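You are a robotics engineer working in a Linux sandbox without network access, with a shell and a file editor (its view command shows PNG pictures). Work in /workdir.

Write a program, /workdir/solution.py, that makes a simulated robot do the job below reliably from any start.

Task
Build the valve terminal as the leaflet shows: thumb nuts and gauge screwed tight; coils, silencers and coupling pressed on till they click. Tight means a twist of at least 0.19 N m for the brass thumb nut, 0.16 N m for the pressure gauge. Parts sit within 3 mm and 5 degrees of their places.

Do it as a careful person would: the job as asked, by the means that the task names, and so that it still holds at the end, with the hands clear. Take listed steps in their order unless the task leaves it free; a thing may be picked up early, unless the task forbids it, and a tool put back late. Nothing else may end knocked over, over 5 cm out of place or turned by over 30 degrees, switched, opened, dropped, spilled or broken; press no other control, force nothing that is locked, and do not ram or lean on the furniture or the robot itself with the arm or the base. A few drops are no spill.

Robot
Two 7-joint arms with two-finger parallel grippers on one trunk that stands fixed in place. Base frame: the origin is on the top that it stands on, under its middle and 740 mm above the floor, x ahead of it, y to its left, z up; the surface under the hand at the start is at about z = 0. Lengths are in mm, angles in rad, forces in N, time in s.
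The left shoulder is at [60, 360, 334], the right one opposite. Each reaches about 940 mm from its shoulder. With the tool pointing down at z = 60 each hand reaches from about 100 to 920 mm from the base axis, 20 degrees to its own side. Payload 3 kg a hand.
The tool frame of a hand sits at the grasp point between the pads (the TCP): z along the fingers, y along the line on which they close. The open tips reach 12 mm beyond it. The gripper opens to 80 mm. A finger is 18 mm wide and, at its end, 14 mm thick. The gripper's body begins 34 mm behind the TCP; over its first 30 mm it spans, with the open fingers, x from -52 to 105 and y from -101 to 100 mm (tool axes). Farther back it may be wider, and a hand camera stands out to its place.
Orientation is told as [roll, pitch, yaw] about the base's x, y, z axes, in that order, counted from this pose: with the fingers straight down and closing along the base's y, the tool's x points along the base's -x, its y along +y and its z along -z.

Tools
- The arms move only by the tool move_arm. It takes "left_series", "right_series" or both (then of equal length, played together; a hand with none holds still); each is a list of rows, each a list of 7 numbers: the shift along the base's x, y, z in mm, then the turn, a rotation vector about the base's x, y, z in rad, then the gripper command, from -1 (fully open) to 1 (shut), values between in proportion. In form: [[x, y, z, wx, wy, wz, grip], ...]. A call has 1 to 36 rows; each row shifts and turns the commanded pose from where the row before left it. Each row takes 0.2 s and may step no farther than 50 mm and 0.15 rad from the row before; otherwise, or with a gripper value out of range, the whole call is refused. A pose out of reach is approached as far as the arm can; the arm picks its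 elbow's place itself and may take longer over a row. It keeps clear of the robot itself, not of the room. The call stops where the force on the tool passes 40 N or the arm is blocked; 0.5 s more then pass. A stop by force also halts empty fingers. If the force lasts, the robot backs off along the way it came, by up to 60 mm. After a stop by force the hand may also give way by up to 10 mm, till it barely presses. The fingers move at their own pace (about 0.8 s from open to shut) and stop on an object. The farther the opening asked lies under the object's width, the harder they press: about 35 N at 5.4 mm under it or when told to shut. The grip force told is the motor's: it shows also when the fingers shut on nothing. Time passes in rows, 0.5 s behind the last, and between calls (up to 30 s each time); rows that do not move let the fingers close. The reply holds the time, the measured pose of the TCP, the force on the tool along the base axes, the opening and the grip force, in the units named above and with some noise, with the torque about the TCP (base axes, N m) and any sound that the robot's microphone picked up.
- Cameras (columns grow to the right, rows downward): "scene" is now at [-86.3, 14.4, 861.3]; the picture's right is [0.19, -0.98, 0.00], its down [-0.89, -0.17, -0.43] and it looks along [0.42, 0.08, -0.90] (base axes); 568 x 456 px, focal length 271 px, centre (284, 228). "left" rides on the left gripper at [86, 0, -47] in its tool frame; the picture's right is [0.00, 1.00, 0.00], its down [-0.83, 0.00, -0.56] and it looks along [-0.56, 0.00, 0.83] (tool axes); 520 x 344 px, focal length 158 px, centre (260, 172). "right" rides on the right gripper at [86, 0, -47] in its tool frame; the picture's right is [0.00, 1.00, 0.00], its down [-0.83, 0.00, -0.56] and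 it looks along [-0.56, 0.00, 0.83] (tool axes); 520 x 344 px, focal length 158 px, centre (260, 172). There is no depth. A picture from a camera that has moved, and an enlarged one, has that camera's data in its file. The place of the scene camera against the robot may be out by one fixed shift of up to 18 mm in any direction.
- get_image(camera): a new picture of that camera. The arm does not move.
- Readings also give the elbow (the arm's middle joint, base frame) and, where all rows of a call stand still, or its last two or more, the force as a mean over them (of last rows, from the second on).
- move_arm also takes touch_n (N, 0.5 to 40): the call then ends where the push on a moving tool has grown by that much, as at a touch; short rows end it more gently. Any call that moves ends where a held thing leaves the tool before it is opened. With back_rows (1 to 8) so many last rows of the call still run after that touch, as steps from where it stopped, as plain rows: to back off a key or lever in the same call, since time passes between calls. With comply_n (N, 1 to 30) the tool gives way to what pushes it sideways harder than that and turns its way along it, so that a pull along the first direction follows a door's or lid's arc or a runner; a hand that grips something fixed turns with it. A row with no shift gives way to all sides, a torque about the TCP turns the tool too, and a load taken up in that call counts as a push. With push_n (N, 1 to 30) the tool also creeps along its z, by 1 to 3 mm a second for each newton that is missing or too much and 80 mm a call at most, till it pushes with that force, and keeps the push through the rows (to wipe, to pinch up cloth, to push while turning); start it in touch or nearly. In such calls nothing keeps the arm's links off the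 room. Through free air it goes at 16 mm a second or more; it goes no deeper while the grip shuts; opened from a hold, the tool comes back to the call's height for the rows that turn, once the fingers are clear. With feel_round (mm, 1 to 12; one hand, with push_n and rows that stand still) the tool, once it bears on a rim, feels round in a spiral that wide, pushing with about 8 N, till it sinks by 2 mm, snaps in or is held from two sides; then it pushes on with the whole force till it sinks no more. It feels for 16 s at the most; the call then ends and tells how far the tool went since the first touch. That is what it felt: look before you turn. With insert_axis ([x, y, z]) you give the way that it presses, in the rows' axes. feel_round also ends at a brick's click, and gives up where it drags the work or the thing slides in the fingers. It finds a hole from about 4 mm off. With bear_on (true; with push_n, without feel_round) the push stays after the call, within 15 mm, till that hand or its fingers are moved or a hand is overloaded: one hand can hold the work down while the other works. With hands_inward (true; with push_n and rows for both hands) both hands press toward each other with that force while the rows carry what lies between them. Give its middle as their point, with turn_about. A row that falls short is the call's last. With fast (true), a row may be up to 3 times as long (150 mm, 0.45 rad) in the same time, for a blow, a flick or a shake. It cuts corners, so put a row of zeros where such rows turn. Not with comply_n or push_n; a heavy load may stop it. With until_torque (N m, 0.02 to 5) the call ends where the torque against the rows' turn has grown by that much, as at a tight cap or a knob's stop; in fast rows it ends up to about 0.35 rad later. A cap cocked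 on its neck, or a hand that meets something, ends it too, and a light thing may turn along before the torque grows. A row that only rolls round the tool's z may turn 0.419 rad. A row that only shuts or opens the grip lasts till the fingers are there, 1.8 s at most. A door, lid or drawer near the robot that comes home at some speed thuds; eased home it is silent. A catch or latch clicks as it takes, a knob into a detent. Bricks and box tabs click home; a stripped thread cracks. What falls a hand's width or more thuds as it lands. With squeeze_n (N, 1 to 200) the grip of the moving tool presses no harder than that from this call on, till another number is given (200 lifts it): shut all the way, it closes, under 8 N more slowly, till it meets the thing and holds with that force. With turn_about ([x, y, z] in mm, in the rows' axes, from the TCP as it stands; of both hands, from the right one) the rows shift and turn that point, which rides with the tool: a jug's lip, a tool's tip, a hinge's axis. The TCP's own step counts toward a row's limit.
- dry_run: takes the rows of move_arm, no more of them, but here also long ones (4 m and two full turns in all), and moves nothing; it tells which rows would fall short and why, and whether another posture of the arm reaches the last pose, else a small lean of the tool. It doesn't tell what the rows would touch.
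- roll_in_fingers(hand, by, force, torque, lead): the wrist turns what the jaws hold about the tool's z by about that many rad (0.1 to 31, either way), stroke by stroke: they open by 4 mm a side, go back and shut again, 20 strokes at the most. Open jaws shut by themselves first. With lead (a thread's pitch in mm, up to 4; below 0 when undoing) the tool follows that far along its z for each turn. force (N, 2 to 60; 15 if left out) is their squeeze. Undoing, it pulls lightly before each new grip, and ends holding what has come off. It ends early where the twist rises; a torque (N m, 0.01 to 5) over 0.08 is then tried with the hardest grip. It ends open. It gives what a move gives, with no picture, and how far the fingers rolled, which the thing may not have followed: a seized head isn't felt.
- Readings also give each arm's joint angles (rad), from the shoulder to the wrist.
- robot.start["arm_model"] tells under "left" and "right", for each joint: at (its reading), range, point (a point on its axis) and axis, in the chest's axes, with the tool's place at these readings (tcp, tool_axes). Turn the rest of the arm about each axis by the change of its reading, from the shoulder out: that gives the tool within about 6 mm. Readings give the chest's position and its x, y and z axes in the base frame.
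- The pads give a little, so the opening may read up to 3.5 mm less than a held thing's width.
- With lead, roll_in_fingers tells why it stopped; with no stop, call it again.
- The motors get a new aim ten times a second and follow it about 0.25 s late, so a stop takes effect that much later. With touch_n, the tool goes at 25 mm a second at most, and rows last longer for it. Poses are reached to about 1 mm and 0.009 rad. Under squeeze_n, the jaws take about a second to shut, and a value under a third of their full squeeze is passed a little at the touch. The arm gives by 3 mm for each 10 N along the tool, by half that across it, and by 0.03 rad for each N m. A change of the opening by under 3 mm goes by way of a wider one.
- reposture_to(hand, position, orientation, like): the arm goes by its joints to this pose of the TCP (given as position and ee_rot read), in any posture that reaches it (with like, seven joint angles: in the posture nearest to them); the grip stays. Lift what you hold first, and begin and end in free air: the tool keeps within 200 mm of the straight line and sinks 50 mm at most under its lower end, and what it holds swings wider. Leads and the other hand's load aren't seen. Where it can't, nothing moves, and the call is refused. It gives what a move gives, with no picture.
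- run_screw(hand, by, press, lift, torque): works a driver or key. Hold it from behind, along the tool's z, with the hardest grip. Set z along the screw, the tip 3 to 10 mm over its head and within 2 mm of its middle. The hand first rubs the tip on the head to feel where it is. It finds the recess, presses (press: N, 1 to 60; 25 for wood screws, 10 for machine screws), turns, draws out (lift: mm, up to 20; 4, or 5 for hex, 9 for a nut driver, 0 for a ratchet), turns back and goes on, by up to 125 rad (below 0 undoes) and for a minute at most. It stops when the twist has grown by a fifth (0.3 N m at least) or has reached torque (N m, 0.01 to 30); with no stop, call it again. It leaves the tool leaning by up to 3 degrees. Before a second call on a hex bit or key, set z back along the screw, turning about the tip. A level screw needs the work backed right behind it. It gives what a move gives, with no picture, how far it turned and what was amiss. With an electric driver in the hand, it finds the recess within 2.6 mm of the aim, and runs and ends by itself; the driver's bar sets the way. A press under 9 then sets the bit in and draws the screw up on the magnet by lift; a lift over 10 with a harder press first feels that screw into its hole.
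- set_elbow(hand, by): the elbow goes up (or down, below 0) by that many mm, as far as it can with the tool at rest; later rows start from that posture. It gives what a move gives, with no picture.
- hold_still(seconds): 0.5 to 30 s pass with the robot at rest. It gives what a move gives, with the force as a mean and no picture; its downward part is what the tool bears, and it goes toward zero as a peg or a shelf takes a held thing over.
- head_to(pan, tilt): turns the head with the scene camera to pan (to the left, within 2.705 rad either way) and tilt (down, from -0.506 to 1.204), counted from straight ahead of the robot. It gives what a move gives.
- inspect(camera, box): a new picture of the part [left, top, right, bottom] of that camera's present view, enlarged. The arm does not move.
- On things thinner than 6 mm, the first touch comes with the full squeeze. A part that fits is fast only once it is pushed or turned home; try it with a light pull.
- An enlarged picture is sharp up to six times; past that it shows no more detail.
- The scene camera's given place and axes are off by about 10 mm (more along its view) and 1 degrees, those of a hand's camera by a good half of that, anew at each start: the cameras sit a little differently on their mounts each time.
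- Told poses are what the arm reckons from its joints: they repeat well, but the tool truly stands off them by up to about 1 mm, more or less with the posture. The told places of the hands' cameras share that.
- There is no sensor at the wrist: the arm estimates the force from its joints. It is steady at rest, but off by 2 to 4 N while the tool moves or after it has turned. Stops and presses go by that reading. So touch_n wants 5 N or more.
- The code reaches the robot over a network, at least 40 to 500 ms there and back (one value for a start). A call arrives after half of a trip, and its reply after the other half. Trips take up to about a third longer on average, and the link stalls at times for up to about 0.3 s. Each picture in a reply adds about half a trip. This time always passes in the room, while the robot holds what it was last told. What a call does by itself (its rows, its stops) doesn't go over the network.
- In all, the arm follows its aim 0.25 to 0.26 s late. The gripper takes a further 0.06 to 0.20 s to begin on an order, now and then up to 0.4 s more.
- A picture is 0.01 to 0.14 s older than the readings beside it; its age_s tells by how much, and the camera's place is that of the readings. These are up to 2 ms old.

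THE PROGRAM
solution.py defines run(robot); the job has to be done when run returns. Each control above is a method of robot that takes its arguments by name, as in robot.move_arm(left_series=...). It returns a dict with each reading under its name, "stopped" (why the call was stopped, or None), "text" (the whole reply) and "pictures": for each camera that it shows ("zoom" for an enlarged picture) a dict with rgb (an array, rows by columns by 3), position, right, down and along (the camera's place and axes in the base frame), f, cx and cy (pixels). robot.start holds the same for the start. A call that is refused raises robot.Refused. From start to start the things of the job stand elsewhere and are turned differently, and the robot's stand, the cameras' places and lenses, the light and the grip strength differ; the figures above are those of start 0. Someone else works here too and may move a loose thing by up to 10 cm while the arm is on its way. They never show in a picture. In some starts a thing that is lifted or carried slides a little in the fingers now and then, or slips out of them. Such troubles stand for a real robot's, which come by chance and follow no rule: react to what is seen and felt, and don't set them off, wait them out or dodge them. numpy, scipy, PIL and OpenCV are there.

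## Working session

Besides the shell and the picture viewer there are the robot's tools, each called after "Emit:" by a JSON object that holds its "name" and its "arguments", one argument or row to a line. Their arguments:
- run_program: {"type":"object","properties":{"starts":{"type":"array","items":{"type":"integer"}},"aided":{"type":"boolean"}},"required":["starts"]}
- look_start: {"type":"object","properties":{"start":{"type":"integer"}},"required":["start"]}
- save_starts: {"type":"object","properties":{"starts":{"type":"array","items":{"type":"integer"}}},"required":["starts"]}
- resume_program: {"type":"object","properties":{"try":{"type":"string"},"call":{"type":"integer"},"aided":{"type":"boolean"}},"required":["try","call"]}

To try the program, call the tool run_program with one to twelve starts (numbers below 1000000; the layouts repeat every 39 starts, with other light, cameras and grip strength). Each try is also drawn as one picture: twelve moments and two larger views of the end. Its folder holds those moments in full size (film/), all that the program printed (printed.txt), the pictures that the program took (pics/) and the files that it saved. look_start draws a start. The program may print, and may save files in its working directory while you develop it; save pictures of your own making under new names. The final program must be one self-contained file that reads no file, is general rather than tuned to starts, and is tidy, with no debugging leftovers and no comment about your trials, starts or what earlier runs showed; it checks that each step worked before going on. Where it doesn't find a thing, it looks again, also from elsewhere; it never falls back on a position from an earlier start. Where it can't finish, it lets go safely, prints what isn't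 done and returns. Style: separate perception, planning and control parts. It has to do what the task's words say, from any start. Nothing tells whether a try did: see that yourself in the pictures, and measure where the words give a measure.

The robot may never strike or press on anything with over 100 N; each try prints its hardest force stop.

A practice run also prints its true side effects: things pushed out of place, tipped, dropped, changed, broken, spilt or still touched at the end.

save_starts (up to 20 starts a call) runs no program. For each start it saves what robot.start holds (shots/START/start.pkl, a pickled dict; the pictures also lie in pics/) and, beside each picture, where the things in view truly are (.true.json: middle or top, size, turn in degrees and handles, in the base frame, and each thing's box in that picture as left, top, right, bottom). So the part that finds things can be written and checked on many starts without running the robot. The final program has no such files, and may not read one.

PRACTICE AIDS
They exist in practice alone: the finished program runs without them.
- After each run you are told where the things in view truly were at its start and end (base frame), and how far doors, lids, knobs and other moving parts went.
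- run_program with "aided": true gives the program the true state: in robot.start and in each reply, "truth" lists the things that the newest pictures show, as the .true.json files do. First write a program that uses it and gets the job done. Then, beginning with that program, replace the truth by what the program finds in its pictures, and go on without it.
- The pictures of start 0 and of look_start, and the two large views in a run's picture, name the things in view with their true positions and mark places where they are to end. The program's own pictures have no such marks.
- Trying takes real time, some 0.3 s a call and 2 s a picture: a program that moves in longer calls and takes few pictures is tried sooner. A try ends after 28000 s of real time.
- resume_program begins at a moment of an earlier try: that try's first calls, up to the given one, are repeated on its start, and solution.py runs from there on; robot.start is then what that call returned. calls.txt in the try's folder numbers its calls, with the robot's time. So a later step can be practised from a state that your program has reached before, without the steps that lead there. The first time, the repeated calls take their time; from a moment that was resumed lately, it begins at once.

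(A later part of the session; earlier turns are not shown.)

```bash
cd /workdir && wc -l src/*.py && cat src/d_planning.py
```

```text
   177 src/a_geometry.py
   160 src/b_things.py
   534 src/c_perception.py
   648 src/d_planning.py
   217 src/e_control.py
   412 src/f_job.py
  2148 total
# ======================================================================================================================
# Planning
# ======================================================================================================================

SIDES = {"right": -1, "left": 1}
SHOULDERS = {side: np.array([60.0, 360 * sign, 334]) for side, sign in SIDES.items()}
JOINT_LOW = np.array([-2.862, -1.728, -2.862, 0.47, -2.862, -0.576, -3.648])
JOINT_HIGH = np.array([2.862, 1.728, 2.862, 3.0, 2.862, 3.124, 2.077])
# Out at the side and back, where an arm is least in the way of the other one and of the scene camera.
PARKED = np.array([-2.6, -0.3, 0.3, 2.4, 0.1, 1.04, -0.06])
UPPER_ARM, FOREARM, WRIST = np.array([82.5, 0, 316]), np.array([-82.5, 0, 384]), np.array([-88.0, 0, 207])
# The robot's columns and its mast: place, height, true radius, and the distance that the robot keeps from each.
PILLARS = (((60, -360), 420, 74, 101), ((60, 360), 420, 74, 101), ((0, 0), 420, 36, 42))
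CLEAR_HEIGHT = 102.0  # above everything on the manifold and round it
TURNINGS = ((0, 1), (0.4, 1), (0, 0.6))  # the shares of a way during which the tool may turn
RANDOM = np.random.default_rng(0)
PUT_ON, RUN_DOWN, TIGHTEN = "put on", "run down", "tighten"


def agenda():
    """The work in its order. One nut alone would lever the bar up, so it is tightened only when both are down."""
    first_nut, second_nut = (step for step in STEPS if step.part is NUT)
    for step in STEPS:
        yield PUT_ON, step
        if step is first_nut:
            yield RUN_DOWN, step
        elif step.part.thread:
            yield from ((TIGHTEN, each) for each in ((step, first_nut, step) if step is second_nut else (step,)))


def tool_pose(position, heading, lean=0.0):
    """The tool pointing down, its camera looking toward the heading; with a lean its body goes that way."""
    return pose(position, (0, 0, heading)) @ pose(turn=(0, lean + PI, 0))


def heading_of(tool):
    return bearing(tool[:3, 1]) - PI / 2


def about(axis, angles):
    """Rotation matrices about y (axis 1) or z (axis 2)."""
    first, second = (axis + 1) % 3, (axis + 2) % 3
    matrix = np.zeros((*np.shape(angles), 3, 3))
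    matrix[..., axis, axis] = 1
    matrix[..., first, first] = matrix[..., second, second] = np.cos(angles)
    matrix[..., second, first] = np.sin(angles)
    matrix[..., first, second] = -matrix[..., second, first]
    return matrix


def rod(start, end, radius):
    """A cylinder between two points, as solids and their pose."""
    way = unit(end - start)
    turn = unit(np.cross((0, 0, 1), way) + 1e-7) * angle_between(way, (0, 0, 1))
    return [cylinder(radius, (0, norm(end - start)))], pose(start, turn)


MAST = [rod(np.zeros(3), np.array([-200.0, 0, 700]), 30),
        ([box((-70, 68), (-32, 32), (0, 200)), cylinder(60, (0, 20))], pose())]


def elbow_height(joints):
    """How far the elbow is over the shoulder."""
    return np.cos(joints[..., 1]) * UPPER_ARM[2] - np.sin(joints[..., 1]) * np.cos(joints[..., 2]) * UPPER_ARM[0]


def awkwardness(joints):
    """It grows as joints near their stops, as the arm twists, as the elbow drops, and as the arm stretches."""
    return (2 * np.maximum(0.5 - np.minimum(joints - JOINT_LOW, JOINT_HIGH - joints), 0).sum(-1)
            + np.abs(joints) @ (0.05, 0, 0.2, 0, 0.5, 0, 0.1) + np.maximum(150 - elbow_height(joints), 0) / 60
            + 3 * np.maximum(1.2 - joints[..., 3], 0))


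# Poses of the tool along a way, and the joint angles at each.
Trace = namedtuple("Trace", "tools postures")


class Kinematics:
    """The links of one arm. The left one is the right one's mirror image."""

    def __init__(self, side):
        self.side, self.shoulder = side, SHOULDERS[side]
        self.mirror = np.diag([1.0, -SIDES[side], 1])

    def chain(self, joints):
        """The tool's pose, and a point on each joint's axis and that axis."""
        turns = list(itertools.accumulate((about(2 - k % 2, angle) for k, angle in enumerate(joints)), np.matmul))
        elbow = self.shoulder + self.mirror @ turns[2] @ UPPER_ARM
        wrist = elbow + self.mirror @ turns[3] @ FOREARM
        tool = pose(wrist + self.mirror @ turns[5] @ WRIST)
        tool[:3, :3] = self.mirror @ turns[6] @ self.mirror
        axes = np.array([turn[:, 2 - k % 2] for k, turn in enumerate(turns)]) @ self.mirror * self.mirror[1, 1]
        return tool, np.array([self.shoulder] * 3 + [elbow, wrist, wrist, tool[:3, 3]]), axes

    def screens(self, joints):
        """The links as they stand in a camera's way."""
        tool, points, axes = self.chain(joints)
        shoulder, elbow, wrist = points[2:5]
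        foot = shoulder * (1, 1, 0)
        return [rod(foot, shoulder, 76), ([box((-160, 25), (-92, 92), (0, 12))], pose(foot)),
                rod(shoulder - 135 * axes[1], shoulder + 135 * axes[1], 66), rod(shoulder, elbow, 90),
                rod(elbow - 115 * axes[3], elbow + 115 * axes[3], 66), rod(elbow, wrist, 95),
                rod(wrist, carried(tool, (0, 0, -207)), 70)]

    def clears_robot(self, joints):
        """Whether the forearm, the wrist and the hand keep off the mast and off the other arm's shoulder."""
        tool, (_, _, _, elbow, wrist, _, _), axes = self.chain(joints)
        balls = [wrist, carried(tool, (0, 0, -207)), elbow]
        balls += [point + 68 * sign * axes[5] for point in (wrist, (elbow + 3 * wrist) / 4) for sign in (-1, 1)]
        points = np.vstack([balls, carried(tool, HAND_POINTS)])
        radii = np.where(np.arange(len(points)) < len(balls), 66, 12)
        return points[:, 0].min() > 280 or all((gaps(solids, carried(inv(frame), points)) > radii).all()
                                               for solids, frame in ROBOT_BESIDE[self.side])

    def postures(self, tool):
        """Joint angles that give a pose, and how awkward each posture is; the easiest first."""
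        last = np.arange(JOINT_LOW[6], JOINT_HIGH[6], 0.04)
        hand = self.mirror @ tool[:3, :3] @ self.mirror @ about(2, -last)
        wrist = self.mirror @ (tool[:3, 3] - self.shoulder) - hand @ WRIST
        upper, fore = norm(UPPER_ARM), norm(FOREARM)
        bends = np.arctan2(UPPER_ARM[0], UPPER_ARM[2]) - np.arctan2(FOREARM[0], FOREARM[2])
        found = []
        with np.errstate(invalid="ignore"):
            q4 = np.arccos((np.sum(wrist ** 2, 1) - upper ** 2 - fore ** 2) / (2 * upper * fore)) + bends
            in_forearm, in_hand = FOREARM + about(1, -q4) @ UPPER_ARM, np.einsum("nij,ni->nj", hand, wrist)
            spread = np.arccos(in_forearm[:, 2] / np.hypot(in_hand[:, 0], in_hand[:, 2]))
            for wrist_sign in (1, -1):
                q6 = wrapped(wrist_sign * spread - np.arctan2(in_hand[:, 0], in_hand[:, 2]))
                q5 = wrapped(bearing(in_forearm.T) - bearing(np.einsum("nij,nj->in", about(1, q6), in_hand)))
                arm = hand @ about(1, -q6) @ about(2, -q5) @ about(1, -q4)
                for sign in (1, -1):
                    found.append(np.c_[bearing(sign * arm[:, :, 2].T), sign * np.arccos(arm[:, 2, 2]),
                                       np.arctan2(sign * arm[:, 2, 1], -sign * arm[:, 2, 0]), q4, q5, q6, last]
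                                 [wrist[:, 2] > -200])
            joints = np.vstack(found)
            joints = joints[(np.minimum(joints - JOINT_LOW, JOINT_HIGH - joints).min(1) > 0.08)
                            & (elbow_height(joints) > -40)]
        costs = awkwardness(joints)
        return joints[np.argsort(costs)], np.sort(costs)

    def strain(self, tool):
        """How awkward the easiest posture is at a pose, and how near that lies to either arm's column."""
        crowding = max(340 - norm(tool[:2, 3] - self.shoulder[:2] * (1, -1)), 0) / 20
        cramping = 2 * ramp(self.polar(tool)[0], 350, 320)
        return min(self.postures(raised(tool, 20) if cramping else tool)[1], default=np.inf) + crowding + cramping

    def solve(self, joints, goal):
        """The posture that gives a pose with the least motion of the joints. None if the arm falls short."""
        low, high = JOINT_LOW + 0.02, JOINT_HIGH - 0.02
        before = np.inf
        for _ in range(30):
            tool, points, axes = self.chain(joints)
            shift, turn = difference(tool, goal)
            miss = np.r_[shift / 300, turn]
            if norm(miss) < 0.005:
                return joints
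            if norm(miss) > 0.97 * before:
                break
            before = norm(miss)
            slopes, free = np.vstack([np.cross(axes, tool[:3, 3] - points).T / 300, axes.T]), np.ones(7, bool)
            for _ in range(2):
                step = (slopes * free).T @ np.linalg.solve(slopes * free @ slopes.T + 1e-3 * np.eye(6), miss)
                free &= ((joints > low) | (step > 0)) & ((joints < high) | (step < 0))
            joints = np.clip(joints + step / max(1, np.abs(step).max() / 0.15), low, high)
        return None

    def trace(self, joints, tools, load, then=()):
        """The poses as the arm can follow them, and go straight on through those that come then. None if it can't.

        Near its column the elbow and the wrist come to their stops. The tool is leaned as far as it takes to spare
        them, without hanging lower for it, except at the poses that come then.
        """
        stages, lean, traced = [(tool, 0.6) for tool in tools], 0.0, Trace([], [])
        for start, end in zip([tools[-1], *then], then):
            stages += [(tool, 0.6) for tool in between(start, end)[:-1]] + [(end, 0)]
        for tool, give in stages:
            axis, spare = self.chain(joints)[2][5], 0.09 if give else 0.04
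            for lean in np.arange(max(lean - 0.12, 0), give, 0.06) if give else (0,):
                goal = lifted(moved(tool, turn=lean * axis), load, lowest(tool, load)) if lean else tool
                found = self.solve(joints, goal)
                if found is not None and min(JOINT_HIGH[3] - found[3], found[5] - JOINT_LOW[5]) > spare:
                    break
            else:
                return None
            if not self.clears_robot(found):
                return None
            joints = found
            traced.tools.append(goal)
            traced.postures.append(joints)
        return traced

    def arrivals(self, joints, goal, then, load):
        """Unlike postures at the goal from which the arm gets on through the poses that come then, the best first."""
        first, tried = (then or [goal])[0], []
        postures, costs = self.postures(first)
        for posture in postures[np.argsort(costs + 0.1 * norm(postures - joints, axis=1))]:
            if all(norm(posture - other) > 0.7 for other in tried):
                tried.append(posture)
                upward = self.trace(posture, between(first, goal, 30), load)
                if upward and self.trace(upward.postures[-1], upward.tools[-1:], load, then):
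                    yield upward.postures[-1]

    def polar(self, tool):
        """Radius and bearing of the tool about the arm's column."""
        offset = tool[:2, 3] - self.shoulder[:2]
        return norm(offset), bearing(offset)

    def place(self, radius, azimuth, z):
        return self.shoulder * (1, 1, 0) + radius * level(azimuth) + (0, 0, z)


ROBOT_BESIDE = {side: MAST + Kinematics(other).screens(PARKED)[:4] for side, other in itertools.permutations(SIDES)}


class Room:
    """What the hand has to keep clear of: the table, the robot's pillars and the given things."""

    def __init__(self, things):
        self.points = np.vstack([thing.points() for thing in things] + [np.zeros((0, 3))])

    def near(self, point, radius, above=-1.0):
        room = Room([])
        room.points = self.points[(norm(self.points[:, :2] - point[:2], axis=1) < radius) & (self.points[:, 2] > above)]
        return room

    def gap(self, solids, frame):
        """The distance of solids from the things, counted up to 30 mm."""
        points = carried(inv(frame), self.points)
        low = np.min([solid.middle - solid.half for solid in solids], 0) - 30
        high = np.max([solid.middle + solid.half for solid in solids], 0) + 30
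        return gaps(solids, points[((points > low) & (points < high)).all(1)]).min(initial=30.0)

    def clearance(self, tool, opening, load=None):
        """The distance of the hand, and of the load that it holds, from the things.

        It is below zero also where they are in the table or too near the robot.
        """
        body = carried(tool, HAND_POINTS)
        rest = carried(tool, finger_corners(opening))
        if min(body[:, 2].min() - 1, rest[:, 2].min()) < 0.7:
            return -1.0
        clearance = self.gap(HAND_BODY + fingers(opening), tool)
        if load:
            rest = np.vstack([rest, carried(tool, load.points()[::7])])
            clearance = min(clearance, self.gap(load.kind.solids, tool @ load.pose))
        for place, height, radius, berth in PILLARS:
            for points, least in ((body, berth), (rest, radius)):
                spare = norm(points[points[:, 2] < height, :2] - place, axis=1).min(initial=np.inf) - least
                clearance = min(clearance, spare + 6 if spare > 0 else -1.0)
        return clearance

    def is_free(self, tools, opening, load, margin=8.0):
        return all(self.near(tool[:3, 3], 330, 60).clearance(tool, opening, load) > margin for tool in tools)


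def extent(load):
    """Points all over the open hand and its load, in the tool's frame."""
    return np.vstack([HAND_POINTS, OPEN_FINGERS] + ([load.points()] if load else []))


def lowest(tool, load):
    return carried(tool, extent(load))[:, 2].min()


def lifted(tool, load=None, height=CLEAR_HEIGHT):
    """The pose straight above at which the hand and its load hang no lower than a height."""
    return raised(tool, max(height - lowest(tool, load), 0))


def through(start, tools, step=45.0):
    """Closely spaced poses on the straight ways from the start through some poses."""
    return [each for a, b in zip([start, *tools], tools) for each in between(a, b, step)]


def route(arm, start, goal, turn, bulge=0.0, rise=0.0, turning=(0, 1)):
    """Poses that swing round the arm's column from start to goal while the tool turns about the vertical.

    The way bulges outward and rises by so much in its middle; the tool turns during the given share of it.
    """
    (first, begin), (last, end) = arm.polar(start), arm.polar(goal)
    leaning = difference(start, moved(goal, turn=(0, 0, -turn)))[1]
    length = np.hypot((end - begin) * max(first, last), last - first) + abs(goal[2, 3] - start[2, 3])
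    count = int(max((length + 3 * abs(bulge) + 3 * rise) / 45,
                    (abs(turn) + norm(leaning)) / 0.14 / (turning[1] - turning[0]))) + 1
    tools = []
    for share in np.arange(1, count + 1) / count:
< truncated lines 295-402 >
...   bearings = np.arange(12) * PI / 12 if abs(thing.pose[2, 2]) > 0.99 else [bearing(thing.pose[:3, 2]) + PI / 2]
        ways = [(way, part.widths[1]) for way in bearings]
    core = carried(thing.pose, (0, 0, np.mean(part.zone)))
    floor = max(thing.points()[:, 2].min(), 0)
    top = carried(thing.pose, [(0, 0, z) for z in part.zone])[:, 2].max() + (8 if part.period and not upright else 0)
    rolls = (0,) if upright or part.period else (0, 0.2, -0.2)
    for (way, width), side, lean, roll in itertools.product(ways, (-1, 1), leans, rolls):
        tool = moved(tool_pose(core, way + side * PI / 2, lean), turn=roll * thing.pose[:3, 2])
        cost = 30 * abs(lean) / np.ptp(part.zone) + 20 * abs(roll)
        if upright and lean == 0:
            tools = [moved(tool, carried(thing.pose, (0, 0, hold)) - core) @ pose((along, 0, 0))
                     for along, hold in part.holds]
        else:
            tool = moved(tool, -(3 if lean < 0.8 else 6) * tool[:3, 2])
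            tip = carried(tool, finger_corners(width + 10))[:, 2].min()
            lift = max(floor + 1.2 - tip, 2.5 - carried(tool, HAND_POINTS)[:, 2].min(), 0)
            tools = [raised(tool, lift)] if tip + lift < top - 2.5 else []
            cost += max(tip + lift + 7 - top, 0)
        for rank, tool in enumerate(tools):
            if gaps(HAND_BODY, carried(inv(tool), thing.points())).min() > 3:
                yield Grasp(tool, width, as_held(thing, tool), cost + 1.2 * rank)


def visit(room, tool, width, plays):
    """How the hand best stands at a pose, with one of the given plays between each pad and the thing."""
    best = Visit(np.inf, tool, width)
    for play in plays:
        clearance = room.clearance(tool, width + 2 * play)
        cost = max(10 - clearance, 0) ** 2 / 8 + (plays[0] - play) / 3
        if clearance > 1.0 and cost < best.cost:
            best = Visit(cost, tool, width + 2 * play)
        if clearance > 10:
            break
    return best


def seatings(room, seat, grasp):
    """The ways in which the hand can stand with its load on the seat, or on the beginning of its thread."""
    part, slant = grasp.load.kind, skew(grasp.load)
    if slant > (1.1 if part.clicks or part.thread else 0.3):
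        return []
    room = room.near(seat[:3, 3], 300, above=MANIFOLD_TOP + 1 if slant < 0.3 else -1.0)
    return [visit(room, raised(seat, part.thread) @ spin(angle) @ inv(grasp.load.pose), grasp.width, (7, 4, 2.5))
            for angle in np.arange(0, 2 * PI - 0.01, part.period or PI / 8)]


def restings(grasp, rest):
    """Poses of the tool, over the origin, in which it sets its load down in a way of resting, or all but does."""
    load, hand = grasp.load, np.vstack([HAND_POINTS, finger_corners(grasp.width)])
    for twist in (0, PI)[:1 if load.kind.period > PI else 2]:
        exact = rest @ spin(twist) @ inv(load.pose)
        lean = np.arctan2(exact[2, 0], -exact[2, 2])
        if abs(exact[2, 1]) > 0.1:
            continue
        for short in (0, 0.07, 0.14, 0.21):
            tool = exact @ pose(turn=(0, np.sign(lean) * short, 0))
            tool = raised(tool, 0.3 - carried(tool, load.points())[:, 2].min())
            lift = max(1 - carried(tool, hand)[:, 2].min(), 3 - carried(tool, HAND_POINTS)[:, 2].min(), 0)
            if lift < 3:
                yield moved(tool, (*-carried(tool, load.middle)[:2], lift))
                break


def lookouts(arm, point, heading, room):
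    """Poses from which the hand's camera looks at a point on the table, the handiest first."""
    options = []
    for way, (back, height) in itertools.product(np.arange(12) * PI / 6, ((20, 150), (110, 170), (200, 220))):
        tool = tool_pose((*(point - back * level(way))[:2], height), way)
        cost = arm.strain(tool) + 0.5 * abs(wrapped(way - heading)) + back / 70
        eye = carried(tool, (86, 0, -47))
        sight = eye + np.linspace(0, 0.8, 12)[:, None] * (point - eye)
        if cost < np.inf and all(norm(sight[:, :2] - pillar[0], axis=1).min() > pillar[2] + 15 for pillar in PILLARS):
            options.append((cost, tool))
    for cost, tool in sorted(options, key=lambda option: option[0]):
        if room.is_free([tool], 80, None, margin=20):
            yield cost, tool


def blind_spot(unseen, manifold):
    """The middle of the largest patch among the unseen spots on which a part could stand. None if there is none."""
    for place, _, radius, _ in PILLARS:
        unseen = unseen[norm(unseen[:, :2] - place, axis=1) > radius + 15]
    if not len(unseen):
        return None
    company = KDTree(unseen).query_ball_point(unseen, 100, return_length=True)
    best = np.argmax(company * np.exp(-norm((unseen - manifold[:3, 3]) / (250, 450, 1), axis=1) ** 2))
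    return unseen[best] if company[best] > 2 else None


def calibration_poses(arm, manifold):
    """Poses that differ in place, height and heading, and in which the hand's camera sees the manifold."""
    radius, azimuth = arm.polar(manifold)
    middle = arm.place(np.clip(radius, 350, 640), azimuth, 0)
    return [tool_pose(middle + carried(spin(azimuth), offset), azimuth + turn)
            for offset, turn in (((0, 70, 210), -0.3), ((20, 50, 130), -0.9), ((-10, 0, 125), 0),
                                 ((20, -50, 130), 0.9), ((0, -70, 210), 0.3))]


# A way to get a thing: with which arm, how the hand stands for it, and either its grasp or by how much it is dragged.
Plan = namedtuple("Plan", "cost side thing pick grasp drag", defaults=[None] * 5)
# A way to turn a part on its seat: with which arm, from which pose of the tool, with which opening, by which angle.
Stroke = namedtuple("Stroke", "cost side tool opening angle")


class Planner:
    """Chooses how things are taken and left. It shuns the poses at which something has gone wrong before."""

    LEANS = (0.3, -0.3, 0.6, -0.52, 0.78, 0.88, 0.98, 1.05)
    DETOUR = 9.0  # the cost of setting a thing down and taking it anew

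    def __init__(self, bench):
        self.bench, self.setbacks, self.detours, self.reach = bench, [], [], {}
        self.arms = {side: Kinematics(side) for side in bench.frames}

    def room(self, without=None):
        return Room([thing for thing in self.bench.things() if thing is not without])

    def misgiving(self, side, tool):
        offsets = [difference(other, tool) for each, other in self.setbacks if each == side]
        turns = np.array([norm(turn) for shift, turn in offsets if norm(shift) < 20])
        return len(turns) + 2 * np.sum(turns < 0.45) ** 2 + 2 * np.sum(turns < 0.04)

    def is_urgent(self, thing):
        """Whether a part lies on the manifold, or where the growing terminal would later keep the hand from it."""
        if thing.middle[2] > MANIFOLD_TOP + 1:
            return True
        last = max(k for k, step in enumerate(STEPS) if step.part is thing.kind)
        terminal = [Thing(step.part, self.bench.frame @ step.seat) for step in STEPS[:last]]
        failures = sum(norm(tool[:2, 3] - thing.middle[:2]) < 30 for _, tool in self.setbacks)
        if last <= len(self.bench.seated) or failures > 4 or distance(thing.points()[::9], terminal) > 120:
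            return False
        room = Room(self.bench.fixed + terminal).near(thing.middle, 320)
        return all(visit(room, each.tool, each.width, (5,)).cost > 5 for each in grasps(thing, (0,)))

    def attainable(self, side, tool):
        """Whether an arm can come down to a pose from above, which near the robot is not a matter of course."""
        if all(norm(tool[:2, 3] - place) > berth + 250 for place, _, _, berth in PILLARS):
            return True
        key = (side, *np.round(tool[:3, 3] / 8), *np.round(tool[:3, 2], 1), *np.round(2 * tool[:2, 1]))
        if key not in self.reach:
            self.reach[key] = any(map(len, self.arms[side].arrivals(PARKED, lifted(tool), [tool], None)))
        return self.reach[key]

    def effort(self, side, each):
        """The cost of a visit for one arm."""
        return each.cost + (each.cost < np.inf and self.arms[side].strain(each.tool) + self.misgiving(side, each.tool))

    def easiest(self, side, visits):
        """The visit that suits an arm best, with the arm's effort as its cost."""
        best = Visit(np.inf, None, None)
        for each in sorted(visits, key=lambda each: each.cost):
            if each.cost >= best.cost:
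                break
            cost = self.effort(side, each)
            if cost < best.cost and self.attainable(side, each.tool):
                best = each._replace(cost=cost)
        return best

    def seating(self, side, step, grasp):
        return self.easiest(side, seatings(self.room(), self.bench.seat(step, side), grasp))

    def stroke(self, step, busy):
        """The best way to turn the part of a step about its thread. None if there is none."""
        part, strokes, notch = step.part, [], PI / 16
        room = Room([Thing(thing.kind, raised(thing.pose, 4 * (thing in self.bench.loose)))
                     for thing in self.bench.things() if thing is not self.bench.on_seat(step)])
        for (side, arm), play in itertools.product(self.arms.items(), (4, 2.5)):
            place, opening = carried(self.bench.seat(step, side), (0, 0, part.holds[0][1])), part.widths[1] + 2 * play
            near, tools = room.near(place, 300, MANIFOLD_TOP + 1), [tool_pose(place, k * notch) for k in range(32)]
            barred = np.array([k * notch for k, tool in enumerate(tools) if near.clearance(tool, opening) < 1.5])
            for middle in tools:
                for joints, strain in itertools.islice(zip(*arm.postures(middle)), 1):
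                    free = np.abs(wrapped(barred - heading_of(middle))).min(initial=PI) - notch
                    half = min(free, joints[6] - JOINT_LOW[6] - 0.4, JOINT_HIGH[6] - joints[6] - 0.4, 2.2)
                    if half > 0.15:
                        start = moved(middle, turn=(0, 0, half))
                        cost = strain + part.thread / half - play / 3 + (side != busy) + self.misgiving(side, start)
                        strokes.append(Stroke(cost, side, start, opening, 2 * half))
        return min(strokes, key=lambda stroke: stroke.cost, default=None)

    def clearings(self, side):
        """Free places that suit this arm and the one nearest to the manifold, after a detour both; the best first."""
        spots = self.bench.spots[self.bench.seen]
        others = np.vstack([self.room().points[::3], self.bench.spots[~self.bench.seen]])
        costs = np.maximum(110 - KDTree(others[:, :2]).query(spots[:, :2])[0], 0) / 12
        for each in self.arms if self.detours else (side, next(iter(self.arms))):
            costs += np.maximum(np.abs(norm(spots[:, :2] - SHOULDERS[each][:2], axis=1) - 480) - 100, 0) / 50
        costs += np.maximum(170 - spots[:, 0], 0) / 10
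        chosen = []
        for spot in spots[np.argsort(costs)[:150]]:
            if all(norm(spot - other) > 60 for other in chosen):
                chosen.append(spot)
        return chosen[:4]

    def resting(self, side, grasp):
        """How the hand best sets its load down in a free place, as nearly upright as it can."""
        room, visits = self.room(), []
        for spot in self.clearings(side):
            near = room.near(spot, 300)
            for rest in grasp.load.kind.rests:
                for tool, angle in itertools.product(restings(grasp, rest), np.arange(8) * PI / 4):
                    each = visit(near, pose(spot, (0, 0, angle)) @ tool, grasp.width, (8,))
                    visits.append(each._replace(cost=each.cost + 6 * angle_between(rest[:3, 2], (0, 0, 1))))
        return self.easiest(side, visits)

    def picks(self, things, leans, busy):
        """The ways to take up one of the things, the cheapest first. Changing from the busy arm costs something."""
        plans = []
        for thing in things:
            room = self.room(without=thing).near(thing.middle, 320)
            for grasp in grasps(thing, leans):
                pick = visit(room, grasp.tool, grasp.width, (9, 5, 2.5))
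                cost = 3 * (1 - thing.match) + grasp.cost
                plans += [Plan(cost + self.effort(side, pick) + 1.5 * (side != busy), side, thing, pick, grasp)
                          for side in self.arms]
        return sorted(plans, key=lambda plan: plan.cost)

    def plan(self, step, things, busy):
        """The best way to take up one of the things: to seat it, else to set it down better. None if there is none."""
        best, endings, detour = Plan(np.inf), {}, self.DETOUR * (1 + self.detours.count(step.part))
        for leans in ((0,), self.LEANS):
            for plan in self.picks(things, leans, busy):
                if plan.cost >= best.cost:
                    break
                if not self.attainable(plan.side, plan.pick.tool):
                    continue
                key = (plan.side, plan.thing.kind, *np.round(plan.grasp.load.pose.ravel(), 1))
                if key not in endings:
                    cost = self.seating(plan.side, step, plan.grasp).cost if plan.thing.kind is step.part else np.inf
                    endings[key] = cost if cost < np.inf else detour + self.resting(plan.side, plan.grasp).cost
                cost = plan.cost + endings[key] + 3 * skew(plan.grasp.load)
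                if cost < best.cost:
                    best = plan._replace(cost=cost)
            if best.cost < self.DETOUR:
                break
        return best if best.thing else None

    def drag(self, things):
        """The best way to drag a flat thing under the fingertips to where it can be taken. None if there is none."""
        plans = []
        for thing, side in itertools.product([thing for thing in things if thing.kind in (BAR, PLATE)], (-1, 1)):
            room, part = self.room(without=thing).near(thing.middle, 400), thing.kind
            tool = tool_pose(thing.middle + (0, 0, part.size[2] / 2 + TIP), bearing(thing.pose[:3, 0]) + side * PI / 2)
            pick, margin = Visit(0, tool, min(part.size[0] - 30, 40)), min(room.gap(part.solids, thing.pose), 5) - 0.5
            for way in map(level, np.arange(12) * PI / 6):
                for length in range(0, 130, 8):
                    there = Thing(part, moved(thing.pose, length * way))
                    if room.gap(part.solids, there.pose) < margin or room.clearance(moved(tool, length * way),
                                                                                    pick.opening) < 1.5:
                        break
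                    cost = length / 30 + min(visit(room, each.tool, each.width, (9, 5)).cost + each.cost
                                             for each in grasps(there, (0,)))
                    plans += [Plan(cost + self.effort(side, pick), side, thing, pick, drag=length * way)
                              for side in self.arms if cost < np.inf]
        return min([plan for plan in plans if plan.cost < np.inf], key=lambda plan: plan.cost, default=None)
```

```bash
cd /workdir && cat src/f_job.py
```

```text
# ======================================================================================================================
# The job
# ======================================================================================================================

def around(point, reach, height=0.0):
    """The corners of a box on the table round a point."""
    return np.array([*point[:2], height / 2]) + CORNERS * (reach, reach, height / 2)


class Job:
    """Works through the leaflet's steps with one arm at a time, while the other waits at the side."""

    ATTEMPTS = 20

    def __init__(self, robot):
        self.robot, self.scene = robot, Camera(robot, "scene")
        self.arms = {side: Arm(robot, side) for side in SIDES}
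        self.arm = self.bench = self.planner = None
        self.aim = self.last_seen = None
        self.agenda, self.astray, self.unconfirmed, self.failures = list(agenda()), False, False, 0

    # Getting to know the bench ----------------------------------------------------------------------------------------

    def overview(self, pan, points):
        self.robot.head_to(pan=pan, tilt=1.2)
        told = camera_pose(self.robot.get_image(camera="scene")["pictures"]["scene"])
        screens = MAST + [each for arm in self.arms.values() for each in arm.links.screens(arm.joints)]
        return self.scene.views(told, points, 4.2, screens)

    def sight_manifold(self):
        """Finds the manifold with the scene camera. Gives it, the head's pan and the views."""
        region = np.array([350, 0, 0]) + CORNERS * (270, 700, 0)
        for pan, yaws in ((0, 3), (0.5, 105), (-0.5, 105)):
            views = self.overview(pan, region)
            manifold = find_manifold(views, region.min(0), region.max(0), 0.03 * np.arange(-yaws, yaws + 1))
            if manifold and manifold.match > 0.5:
                return manifold, pan, views
        raise Mishap("the manifold was not found")

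    def calibrate_hand(self, arm, manifold):
        """Finds how a hand's camera sits on its mount. Gives the manifold's pose as that arm measures it, or None."""
        room = Room([Thing(SURROUNDINGS, manifold), usual_leaflet(manifold)])
        top = carried(manifold, MANIFOLD.solids[0].middle + CORNERS * (80, 125, 14))
        views, sightings = [], []
        for tool in calibration_poses(arm.links, manifold):
            if arm.gets_to(tool, room):
                view, = arm.look(top)
                yaws = bearing(manifold[:3, 0]) + 0.03 * np.arange(-1, 2)
                sighting = find_manifold([view], top.min(0) - 30, top.max(0) + 30, yaws)
                views.append(view)
                if sighting:
                    sightings.append((view, sighting.pose))
        arm.park(room)
        arm.camera.correction, measured = calibrate_closely(views, sightings, manifold) or (np.eye(4), None)
        return measured

    def prepare(self):
        """Parks the arms, calibrates the cameras on the manifold, and takes stock of the bench."""
        for arm in self.arms.values():
            arm.rise(308)
            arm.move(drawn_in(arm.links, arm.aim, 420))
            arm.park(Room([Thing(UNSEEN, pose())]))
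        sighting, self.pan, views = self.sight_manifold()
        frames, rough = {}, raised(sighting.pose, -sighting.pose[2, 3])
        for arm in sorted(self.arms.values(), key=lambda arm: arm.links.polar(rough)[0]):
            frame = self.calibrate_hand(arm, next(iter(frames.values()), rough))
            if frame is not None:
                frames[arm.side] = frame
        if not frames:
            raise Mishap("neither hand's camera made out the manifold")
        self.bench = Bench(frames)
        self.planner = Planner(self.bench)
        self.scene.correction = calibrate(views, [(views[0], sighting.pose)], self.bench.frame, 0.01)[0]
        views = self.overview(self.pan, self.bench.spots)
        behind = around(carried(self.bench.frame, (280, 0, 0)), 280)
        leaflet = find_leaflet(Ground(views, behind.min(0), behind.max(0)), self.bench.frame)
        self.bench.fix(leaflet or usual_leaflet(self.bench.frame))
        self.bench.take_stock(views, self.bench.spots)
        return True

    def use(self, side):
        """Makes one arm, or none, the working one, after parking the one that has worked so far."""
        if self.arm and self.arm.side != side:
            self.arm.park(self.planner.room())
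        self.arm = self.arms.get(side)

    def look_over(self, point, heading=0.0):
        """Takes stock round a point with a hand's camera."""
        room, busy = self.planner.room(), self.arm and self.arm.side
        options = [(cost + (side != busy), side, tool) for side, links in self.planner.arms.items()
                   for cost, tool in itertools.islice(lookouts(links, point * (1, 1, 0), heading, room), 2)]
        self.bench.seen |= norm(self.bench.spots[:, :2] - point[:2], axis=1) < 40
        for _, side, tool in sorted(options, key=lambda option: option[0]):
            self.use(side)
            self.arm.asked = 80.0
            if self.arm.gets_to(tool, room):
                self.bench.take_stock(self.arm.look(around(point, 200, 50), 1.9), around(point, 240))
                return

    def search(self):
        """Looks about ever more widely, pausing after each look. A part that has gone astray is looked for first."""
        if self.astray:
            self.look_over(self.last_seen, heading_of(self.arm.tool))
            self.astray = False
        yield
        if self.last_seen is not None:
            for heading in (PI / 2, -PI / 2):
                self.look_over(self.last_seen, heading)
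                yield
            self.use(None)
            self.bench.seen[:] = False
            self.bench.take_stock(self.overview(self.pan, self.bench.spots), self.bench.spots)
            yield
        for heading in (0.0, PI):
            while (spot := blind_spot(self.bench.spots[~self.bench.seen], self.bench.frame)) is not None:
                self.look_over(spot, heading)
                yield
            self.bench.seen[:] = heading > 0

    # Taking a part ----------------------------------------------------------------------------------------------------

    def choose(self, step, things):
        """A plan for one of the things that the step can use, else for one that is in the way of these."""
        busy, parts = self.arm and self.arm.side, [thing for thing in things if thing.kind in PARTS]
        wanted = [thing for thing in parts if thing.kind is step.part]
        plan = (self.planner.plan(step, list(filter(self.planner.is_urgent, parts)), busy)
                or self.planner.plan(step, wanted, busy) or self.planner.drag(wanted))
        hemmed_in = [thing for thing in self.bench.loose if thing.kind is step.part]
        for reach in (35, 110):
            plan = plan or self.planner.plan(step, [thing for thing in parts if thing.kind is not step.part
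                                                    and distance(thing.points(), hemmed_in) < reach], busy)
        if wanted and not plan:
            self.last_seen = wanted[0].middle
        return plan

    def go_above(self, plan):
        self.use(plan.side)
        self.aim, self.last_seen, self.arm.asked = plan.pick.tool, plan.thing.middle, min(plan.pick.opening, 80.0)
        self.arm.travel(lifted(self.aim, plan.grasp and plan.grasp.load), self.planner.room(), then=[self.aim])

    def approach(self, step):
        """Brings a hand over a part for the step. Gives a plan made from a close look at it, and that look."""
        for _ in self.search():
            for _ in range(4):
                plan = self.choose(step, self.bench.loose)
                if not plan:
                    break
                self.go_above(plan)
                views = self.arm.look(np.vstack([around(plan.thing.middle, 65, 30), plan.thing.points()]))
                plan.thing.match = 0.0
                found = self.bench.take_stock(views, around(plan.thing.middle, 170))
                plan = self.choose(step, [thing for thing in found if norm(thing.middle - plan.thing.middle) < 35])
                if plan and plan.side == self.arm.side:
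                    if norm(difference(self.aim, plan.pick.tool)[1]) > 0.15:
                        self.go_above(plan)
                    return plan, views
        raise LookupError(f"no {step.part.name} was found that the hands can take")

    def drag(self, plan):
        """Presses on a part with the fingertips and draws it over the table."""
        arm, tool = self.arm, plan.pick.tool
        arm.move(lifted(tool), raised(tool, 10))
        arm.settle(raised(tool, 4))
        arm.press(7, 1.4)
        arm.play(between(arm.aim, moved(arm.aim, plan.drag), 5), push_n=7)
        self.bench.loose.remove(plan.thing)
        self.bench.loose.append(Thing(plan.thing.kind, moved(plan.thing.pose, plan.drag)))
        arm.rise()

    def fetch(self, plan, views):
        """Takes up a part, after a last look from just above it."""
        arm, thing = self.arm, plan.thing
        hover = lifted(plan.pick.tool, height=thing.points()[:, 2].max() + 8)
        arm.move(lifted(hover), hover)
        close = arm.look(carried(thing.pose, thing.kind.middle + CORNERS * (thing.kind.size / 2 + 10)))
        latest = fit_pose(close, thing, ON_LEVEL, self.bench.built())
        if latest.match < 0.4 or norm(latest.middle - thing.middle) > 3:
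            self.bench.loose.remove(thing)
            self.astray = True
            raise Mishap(f"the {thing.kind.name} is not where it was seen")
        change = fit_pose(views + close, latest, ON_LEVEL, self.bench.built(), reach=1.5).pose @ inv(thing.pose)
        if not thing.kind.period and thing.tilt() < 0.3:
            change = pose(carried(change, thing.middle) - thing.middle)
        arm.move(change @ hover)
        arm.settle(change @ plan.pick.tool)
        arm.take(plan.grasp._replace(load=squared(as_held(Thing(thing.kind, change @ thing.pose), arm.tool))))
        self.bench.loose.remove(thing)
        self.failures = 0
        arm.rise()

    # Putting it on ----------------------------------------------------------------------------------------------------

    def check_load(self):
        """Looks how the part sits in the fingers."""
        arm, kind = self.arm, self.arm.load.kind
        if not arm.holds():
            raise Mishap(f"the {kind.name} has left the fingers")
        corners = carried(arm.load.pose, kind.middle + CORNERS * (kind.size / 2 + 8))
        load = fit_load(arm.look(carried(arm.tool, corners)), arm.tool, arm.load)
        if load.match > 0.3:
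            arm.grasp = arm.grasp._replace(load=load)

    def carry(self, choose_place, above):
        """Carries the part to just above a place, looking at it on the way and choosing anew if it has slid."""
        arm = self.arm
        for _ in range(3):
            place, load = choose_place(), arm.load
            if place.tool is None:
                return None
            self.aim = place.tool
            arm.travel(lifted(raised(place.tool, above), load), self.planner.room(), [raised(place.tool, above), place.tool])
            arm.move(raised(place.tool, above + 12))
            self.check_load()
            shift, turn = difference(load.pose, arm.load.pose)
            if norm(shift) < 2 and norm(turn) < 0.05:
                place = place._replace(tool=place.tool @ load.pose @ inv(arm.load.pose))
                arm.settle(raised(place.tool, above), arm.load.pose[:3, 3])
                return place
        raise Mishap(f"the {arm.load.kind.name} keeps sliding in the fingers")

    def set_down(self):
        """Sets the part down in a free place, from which it is easier to take."""
        arm = self.arm
        place = self.carry(lambda: self.planner.resting(arm.side, arm.grasp), 5)
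        if not place:
            raise Mishap(f"there is no place to set the {arm.load.kind.name} down")
        arm.press(6, 1.2)
        thing = Thing(arm.load.kind, arm.tool @ arm.load.pose).settled()
        arm.release(place.opening)
        self.bench.loose.append(thing)
        self.planner.detours.append(thing.kind)
        self.last_seen = thing.middle
        arm.rise()

    def insert(self, step):
        """Pushes the part from just above its seat onto it, or onto the beginning of its thread."""
        arm, part = self.arm, step.part

        def short():
            return (arm.tool @ arm.load.pose)[2, 3] - step.seat[2, 3] - part.thread

        engaged = (part.entry - part.thread) / 2
        room_under_tips = carried(arm.tool, finger_corners(arm.opening))[:, 2].min() - MANIFOLD_TOP - 1.5
        if room_under_tips < short() and not part.clicks:
            arm.play(between(arm.aim, raised(arm.aim, -room_under_tips), 1.4), touch_n=6)
            if short() < engaged:
                return
        clicked, before = False, np.inf
        while not clicked and 1 < short() < before - 1:
            before, clicked = short(), arm.press(8, short() / 12 + 0.8, comply_n=3)
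        if not clicked and short() > engaged:
            clicked = arm.press(10, 1, feel_round=3)
        for force in (16, 24, 30) if part.clicks else ():
            if not clicked and short() < engaged:
                clicked = arm.press(force, 1.5, comply_n=3)
        if not clicked and (part.clicks or short() > engaged):
            raise Mishap(f"the {part.name} stays {short():.1f} mm short of its seat")

    def sight_on_seat(self, step):
        """The part as the hand's camera sees it on its seat or on its thread. None if it does not show there."""
        seat, part = self.bench.seat(step, self.arm.side), step.part
        views = self.arm.look(carried(seat, part.middle + CORNERS * (part.size / 2 + 14)))
        return fit_seated(views, Thing(part, seat), [each for each in self.bench.built()
                                                     if each is not self.bench.on_seat(step)])

    def confirm(self, step):
        """Makes sure that the part is on its seat, looking from other sides if need be."""
        arm, seat = self.arm, self.bench.seat(step, self.arm.side)
        self.last_seen, self.astray = seat[:3, 3], True
        arm.rise()
        others = lookouts(arm.links, seat[:3, 3], heading_of(arm.tool) + PI / 2, self.planner.room())
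        for _, tool in [(0, arm.aim), *itertools.islice(others, 0, 4, 3)]:
            if (tool is arm.aim or arm.gets_to(tool, self.planner.room())) and self.sight_on_seat(step):
                self.bench.seated.append(Thing(step.part, raised(seat, step.part.thread)))
                self.astray = self.unconfirmed = False
                return True
        self.unconfirmed = False
        raise Mishap(f"the {step.part.name} is not seen on its seat")

    def put_on(self, step):
        """Gets a part and puts it on. Tells whether it did, or only moved a part to get at it better."""
        if self.unconfirmed:
            return self.confirm(step)
        if not (self.arm and self.arm.grasp):
            plan, views = self.approach(step)
            if not plan.grasp:
                self.drag(plan)
                return False
            self.fetch(plan, views)
        arm, part = self.arm, step.part
        place = arm.load.kind is part and self.failures < 2 and self.carry(
            lambda: self.planner.seating(arm.side, step, arm.grasp), part.entry - part.thread + 5)
        if not place:
            self.set_down()
            return False
        self.insert(step)
        self.unconfirmed = True
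        arm.release(place.opening)
        return self.confirm(step)

    # Screwing ---------------------------------------------------------------------------------------------------------

    def grip_on_thread(self, step, height):
        """Grips the part where it stands on its thread, at a height over its seat. Gives the way to turn it."""
        stroke = self.planner.stroke(step, self.arm and self.arm.side)
        if not stroke:
            raise LookupError(f"neither hand can turn the {step.part.name}")
        self.use(stroke.side)
        arm, self.aim, self.arm.asked = self.arm, stroke.tool, stroke.opening
        sweep = [moved(stroke.tool, turn=(0, 0, -angle)) for angle in np.linspace(0, stroke.angle, 4)]
        arm.travel(lifted(stroke.tool), self.planner.room(), then=sweep)
        arm.move(raised(stroke.tool, height + 16))
        arm.settle(raised(stroke.tool, height))
        arm.grip(0)
        if abs(arm.opening - step.part.widths[1]) > 3.5:
            raise Mishap(f"the fingers closed to {arm.opening} mm on the {step.part.name}")
        return stroke

    def run_down(self, step, stroke, gap):
        """Turns the gripped part till, by the count of its turns, only a gap is left under it."""
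        arm, thing = self.arm, self.bench.on_seat(step)
        while (height := thing.pose[2, 3] - step.seat[2, 3]) > gap + 0.05:
            turned, stopped = arm.screw(min(stroke.angle, (height - gap) / THREAD_PITCH * 2 * PI), 0.45)
            thing.pose = raised(thing.pose, -turned / (2 * PI) * THREAD_PITCH)
            arm.regrip(raised(stroke.tool, thing.pose[2, 3] - step.seat[2, 3]), stroke.opening)
            if stopped and turned < 0.8:
                break

    def tighten(self, step, stroke):
        """Turns the gripped part slowly till, twice in a row, a fresh grip at once meets more than the twist asked.

        The arm's reading of the twist wanders, hence the margin. It shrinks if the pads slip before it is reached.
        """
        arm, firm, total = self.arm, 0, 0.0
        while firm < 2 and total < 4 * PI:
            margin = np.interp(total, (PI, 3 * PI), (0.14, 0.03))
            turned, stopped = arm.screw(min(stroke.angle, 2.0), TIGHT[step.part] + margin, pace=0.1)
            firm, total = firm + 1 if stopped and turned < 0.6 else 0, total + max(turned, 0.3)
            arm.regrip(stroke.tool, stroke.opening)
        return firm == 2

    def screw(self, step, tight):
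        """Screws a part down till it nearly bears on its seat, and then tight if asked."""
        thing = self.bench.on_seat(step)
        stroke = self.grip_on_thread(step, thing.pose[2, 3] - step.seat[2, 3])
        self.run_down(step, stroke, 0.3)
        firm = tight and self.tighten(step, stroke)
        self.arm.grip(stroke.opening)
        self.arm.rise()
        seen = self.sight_on_seat(step)
        if seen and seen.pose[2, 3] > step.seat[2, 3] + 1.5:
            thing.pose = seen.pose
            raise Mishap(f"the {step.part.name} stays {seen.pose[2, 3] - step.seat[2, 3]:.1f} mm over its seat")
        if tight and not firm:
            raise Mishap(f"the twist on the {step.part.name} does not rise to {TIGHT[step.part]} N m")
        return True

    # The whole --------------------------------------------------------------------------------------------------------

    def recover(self, mishap):
        """Backs away after a mishap, with open fingers unless they still hold their part."""
        print(f"trying again: {mishap}")
        arm = self.arm
        if not arm:
            return
        if self.aim is not None:
            self.planner.setbacks += [(arm.side, self.aim)] * (1 + isinstance(mishap, OutOfReach))
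        self.failures += 1
        if arm.grasp and not arm.holds():
            self.last_seen, self.astray = arm.tool[:3, 3], True
        if arm.asked == 0 and not arm.holds():
            arm.release(arm.opening + 8)
        arm.play(between(arm.aim, lifted(arm.aim, arm.load), 15))

    def persist(self, action, *arguments):
        """Repeats an action until it tells that it has worked."""
        for _ in range(self.ATTEMPTS):
            try:
                if action(*arguments):
                    return
            except (Mishap, self.robot.Refused) as mishap:
                self.recover(mishap)
        raise LookupError("too many attempts have failed")

    def build(self):
        self.persist(self.prepare)
        while self.agenda:
            work, step = self.agenda[0]
            self.last_seen, self.planner.detours = None, []
            if work == PUT_ON:
                self.persist(self.put_on, step)
            else:
                self.persist(self.screw, step, work == TIGHTEN)
            self.agenda.pop(0)

    def withdraw(self):
        """Sets down what the hand may still hold, and parks the arm."""
        if self.arm and self.arm.grasp:
            self.set_down()
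        self.use(None)
        return True


def run(robot):
    job = Job(robot)
    for stage in (job.build, lambda: job.persist(job.withdraw)):
        try:
            stage()
        except (Mishap, LookupError, robot.Refused) as trouble:
            print(f"giving up: {trouble}")
    for work, step in job.agenda:
        print(f"not done: {work} the {step.part.name}")
```

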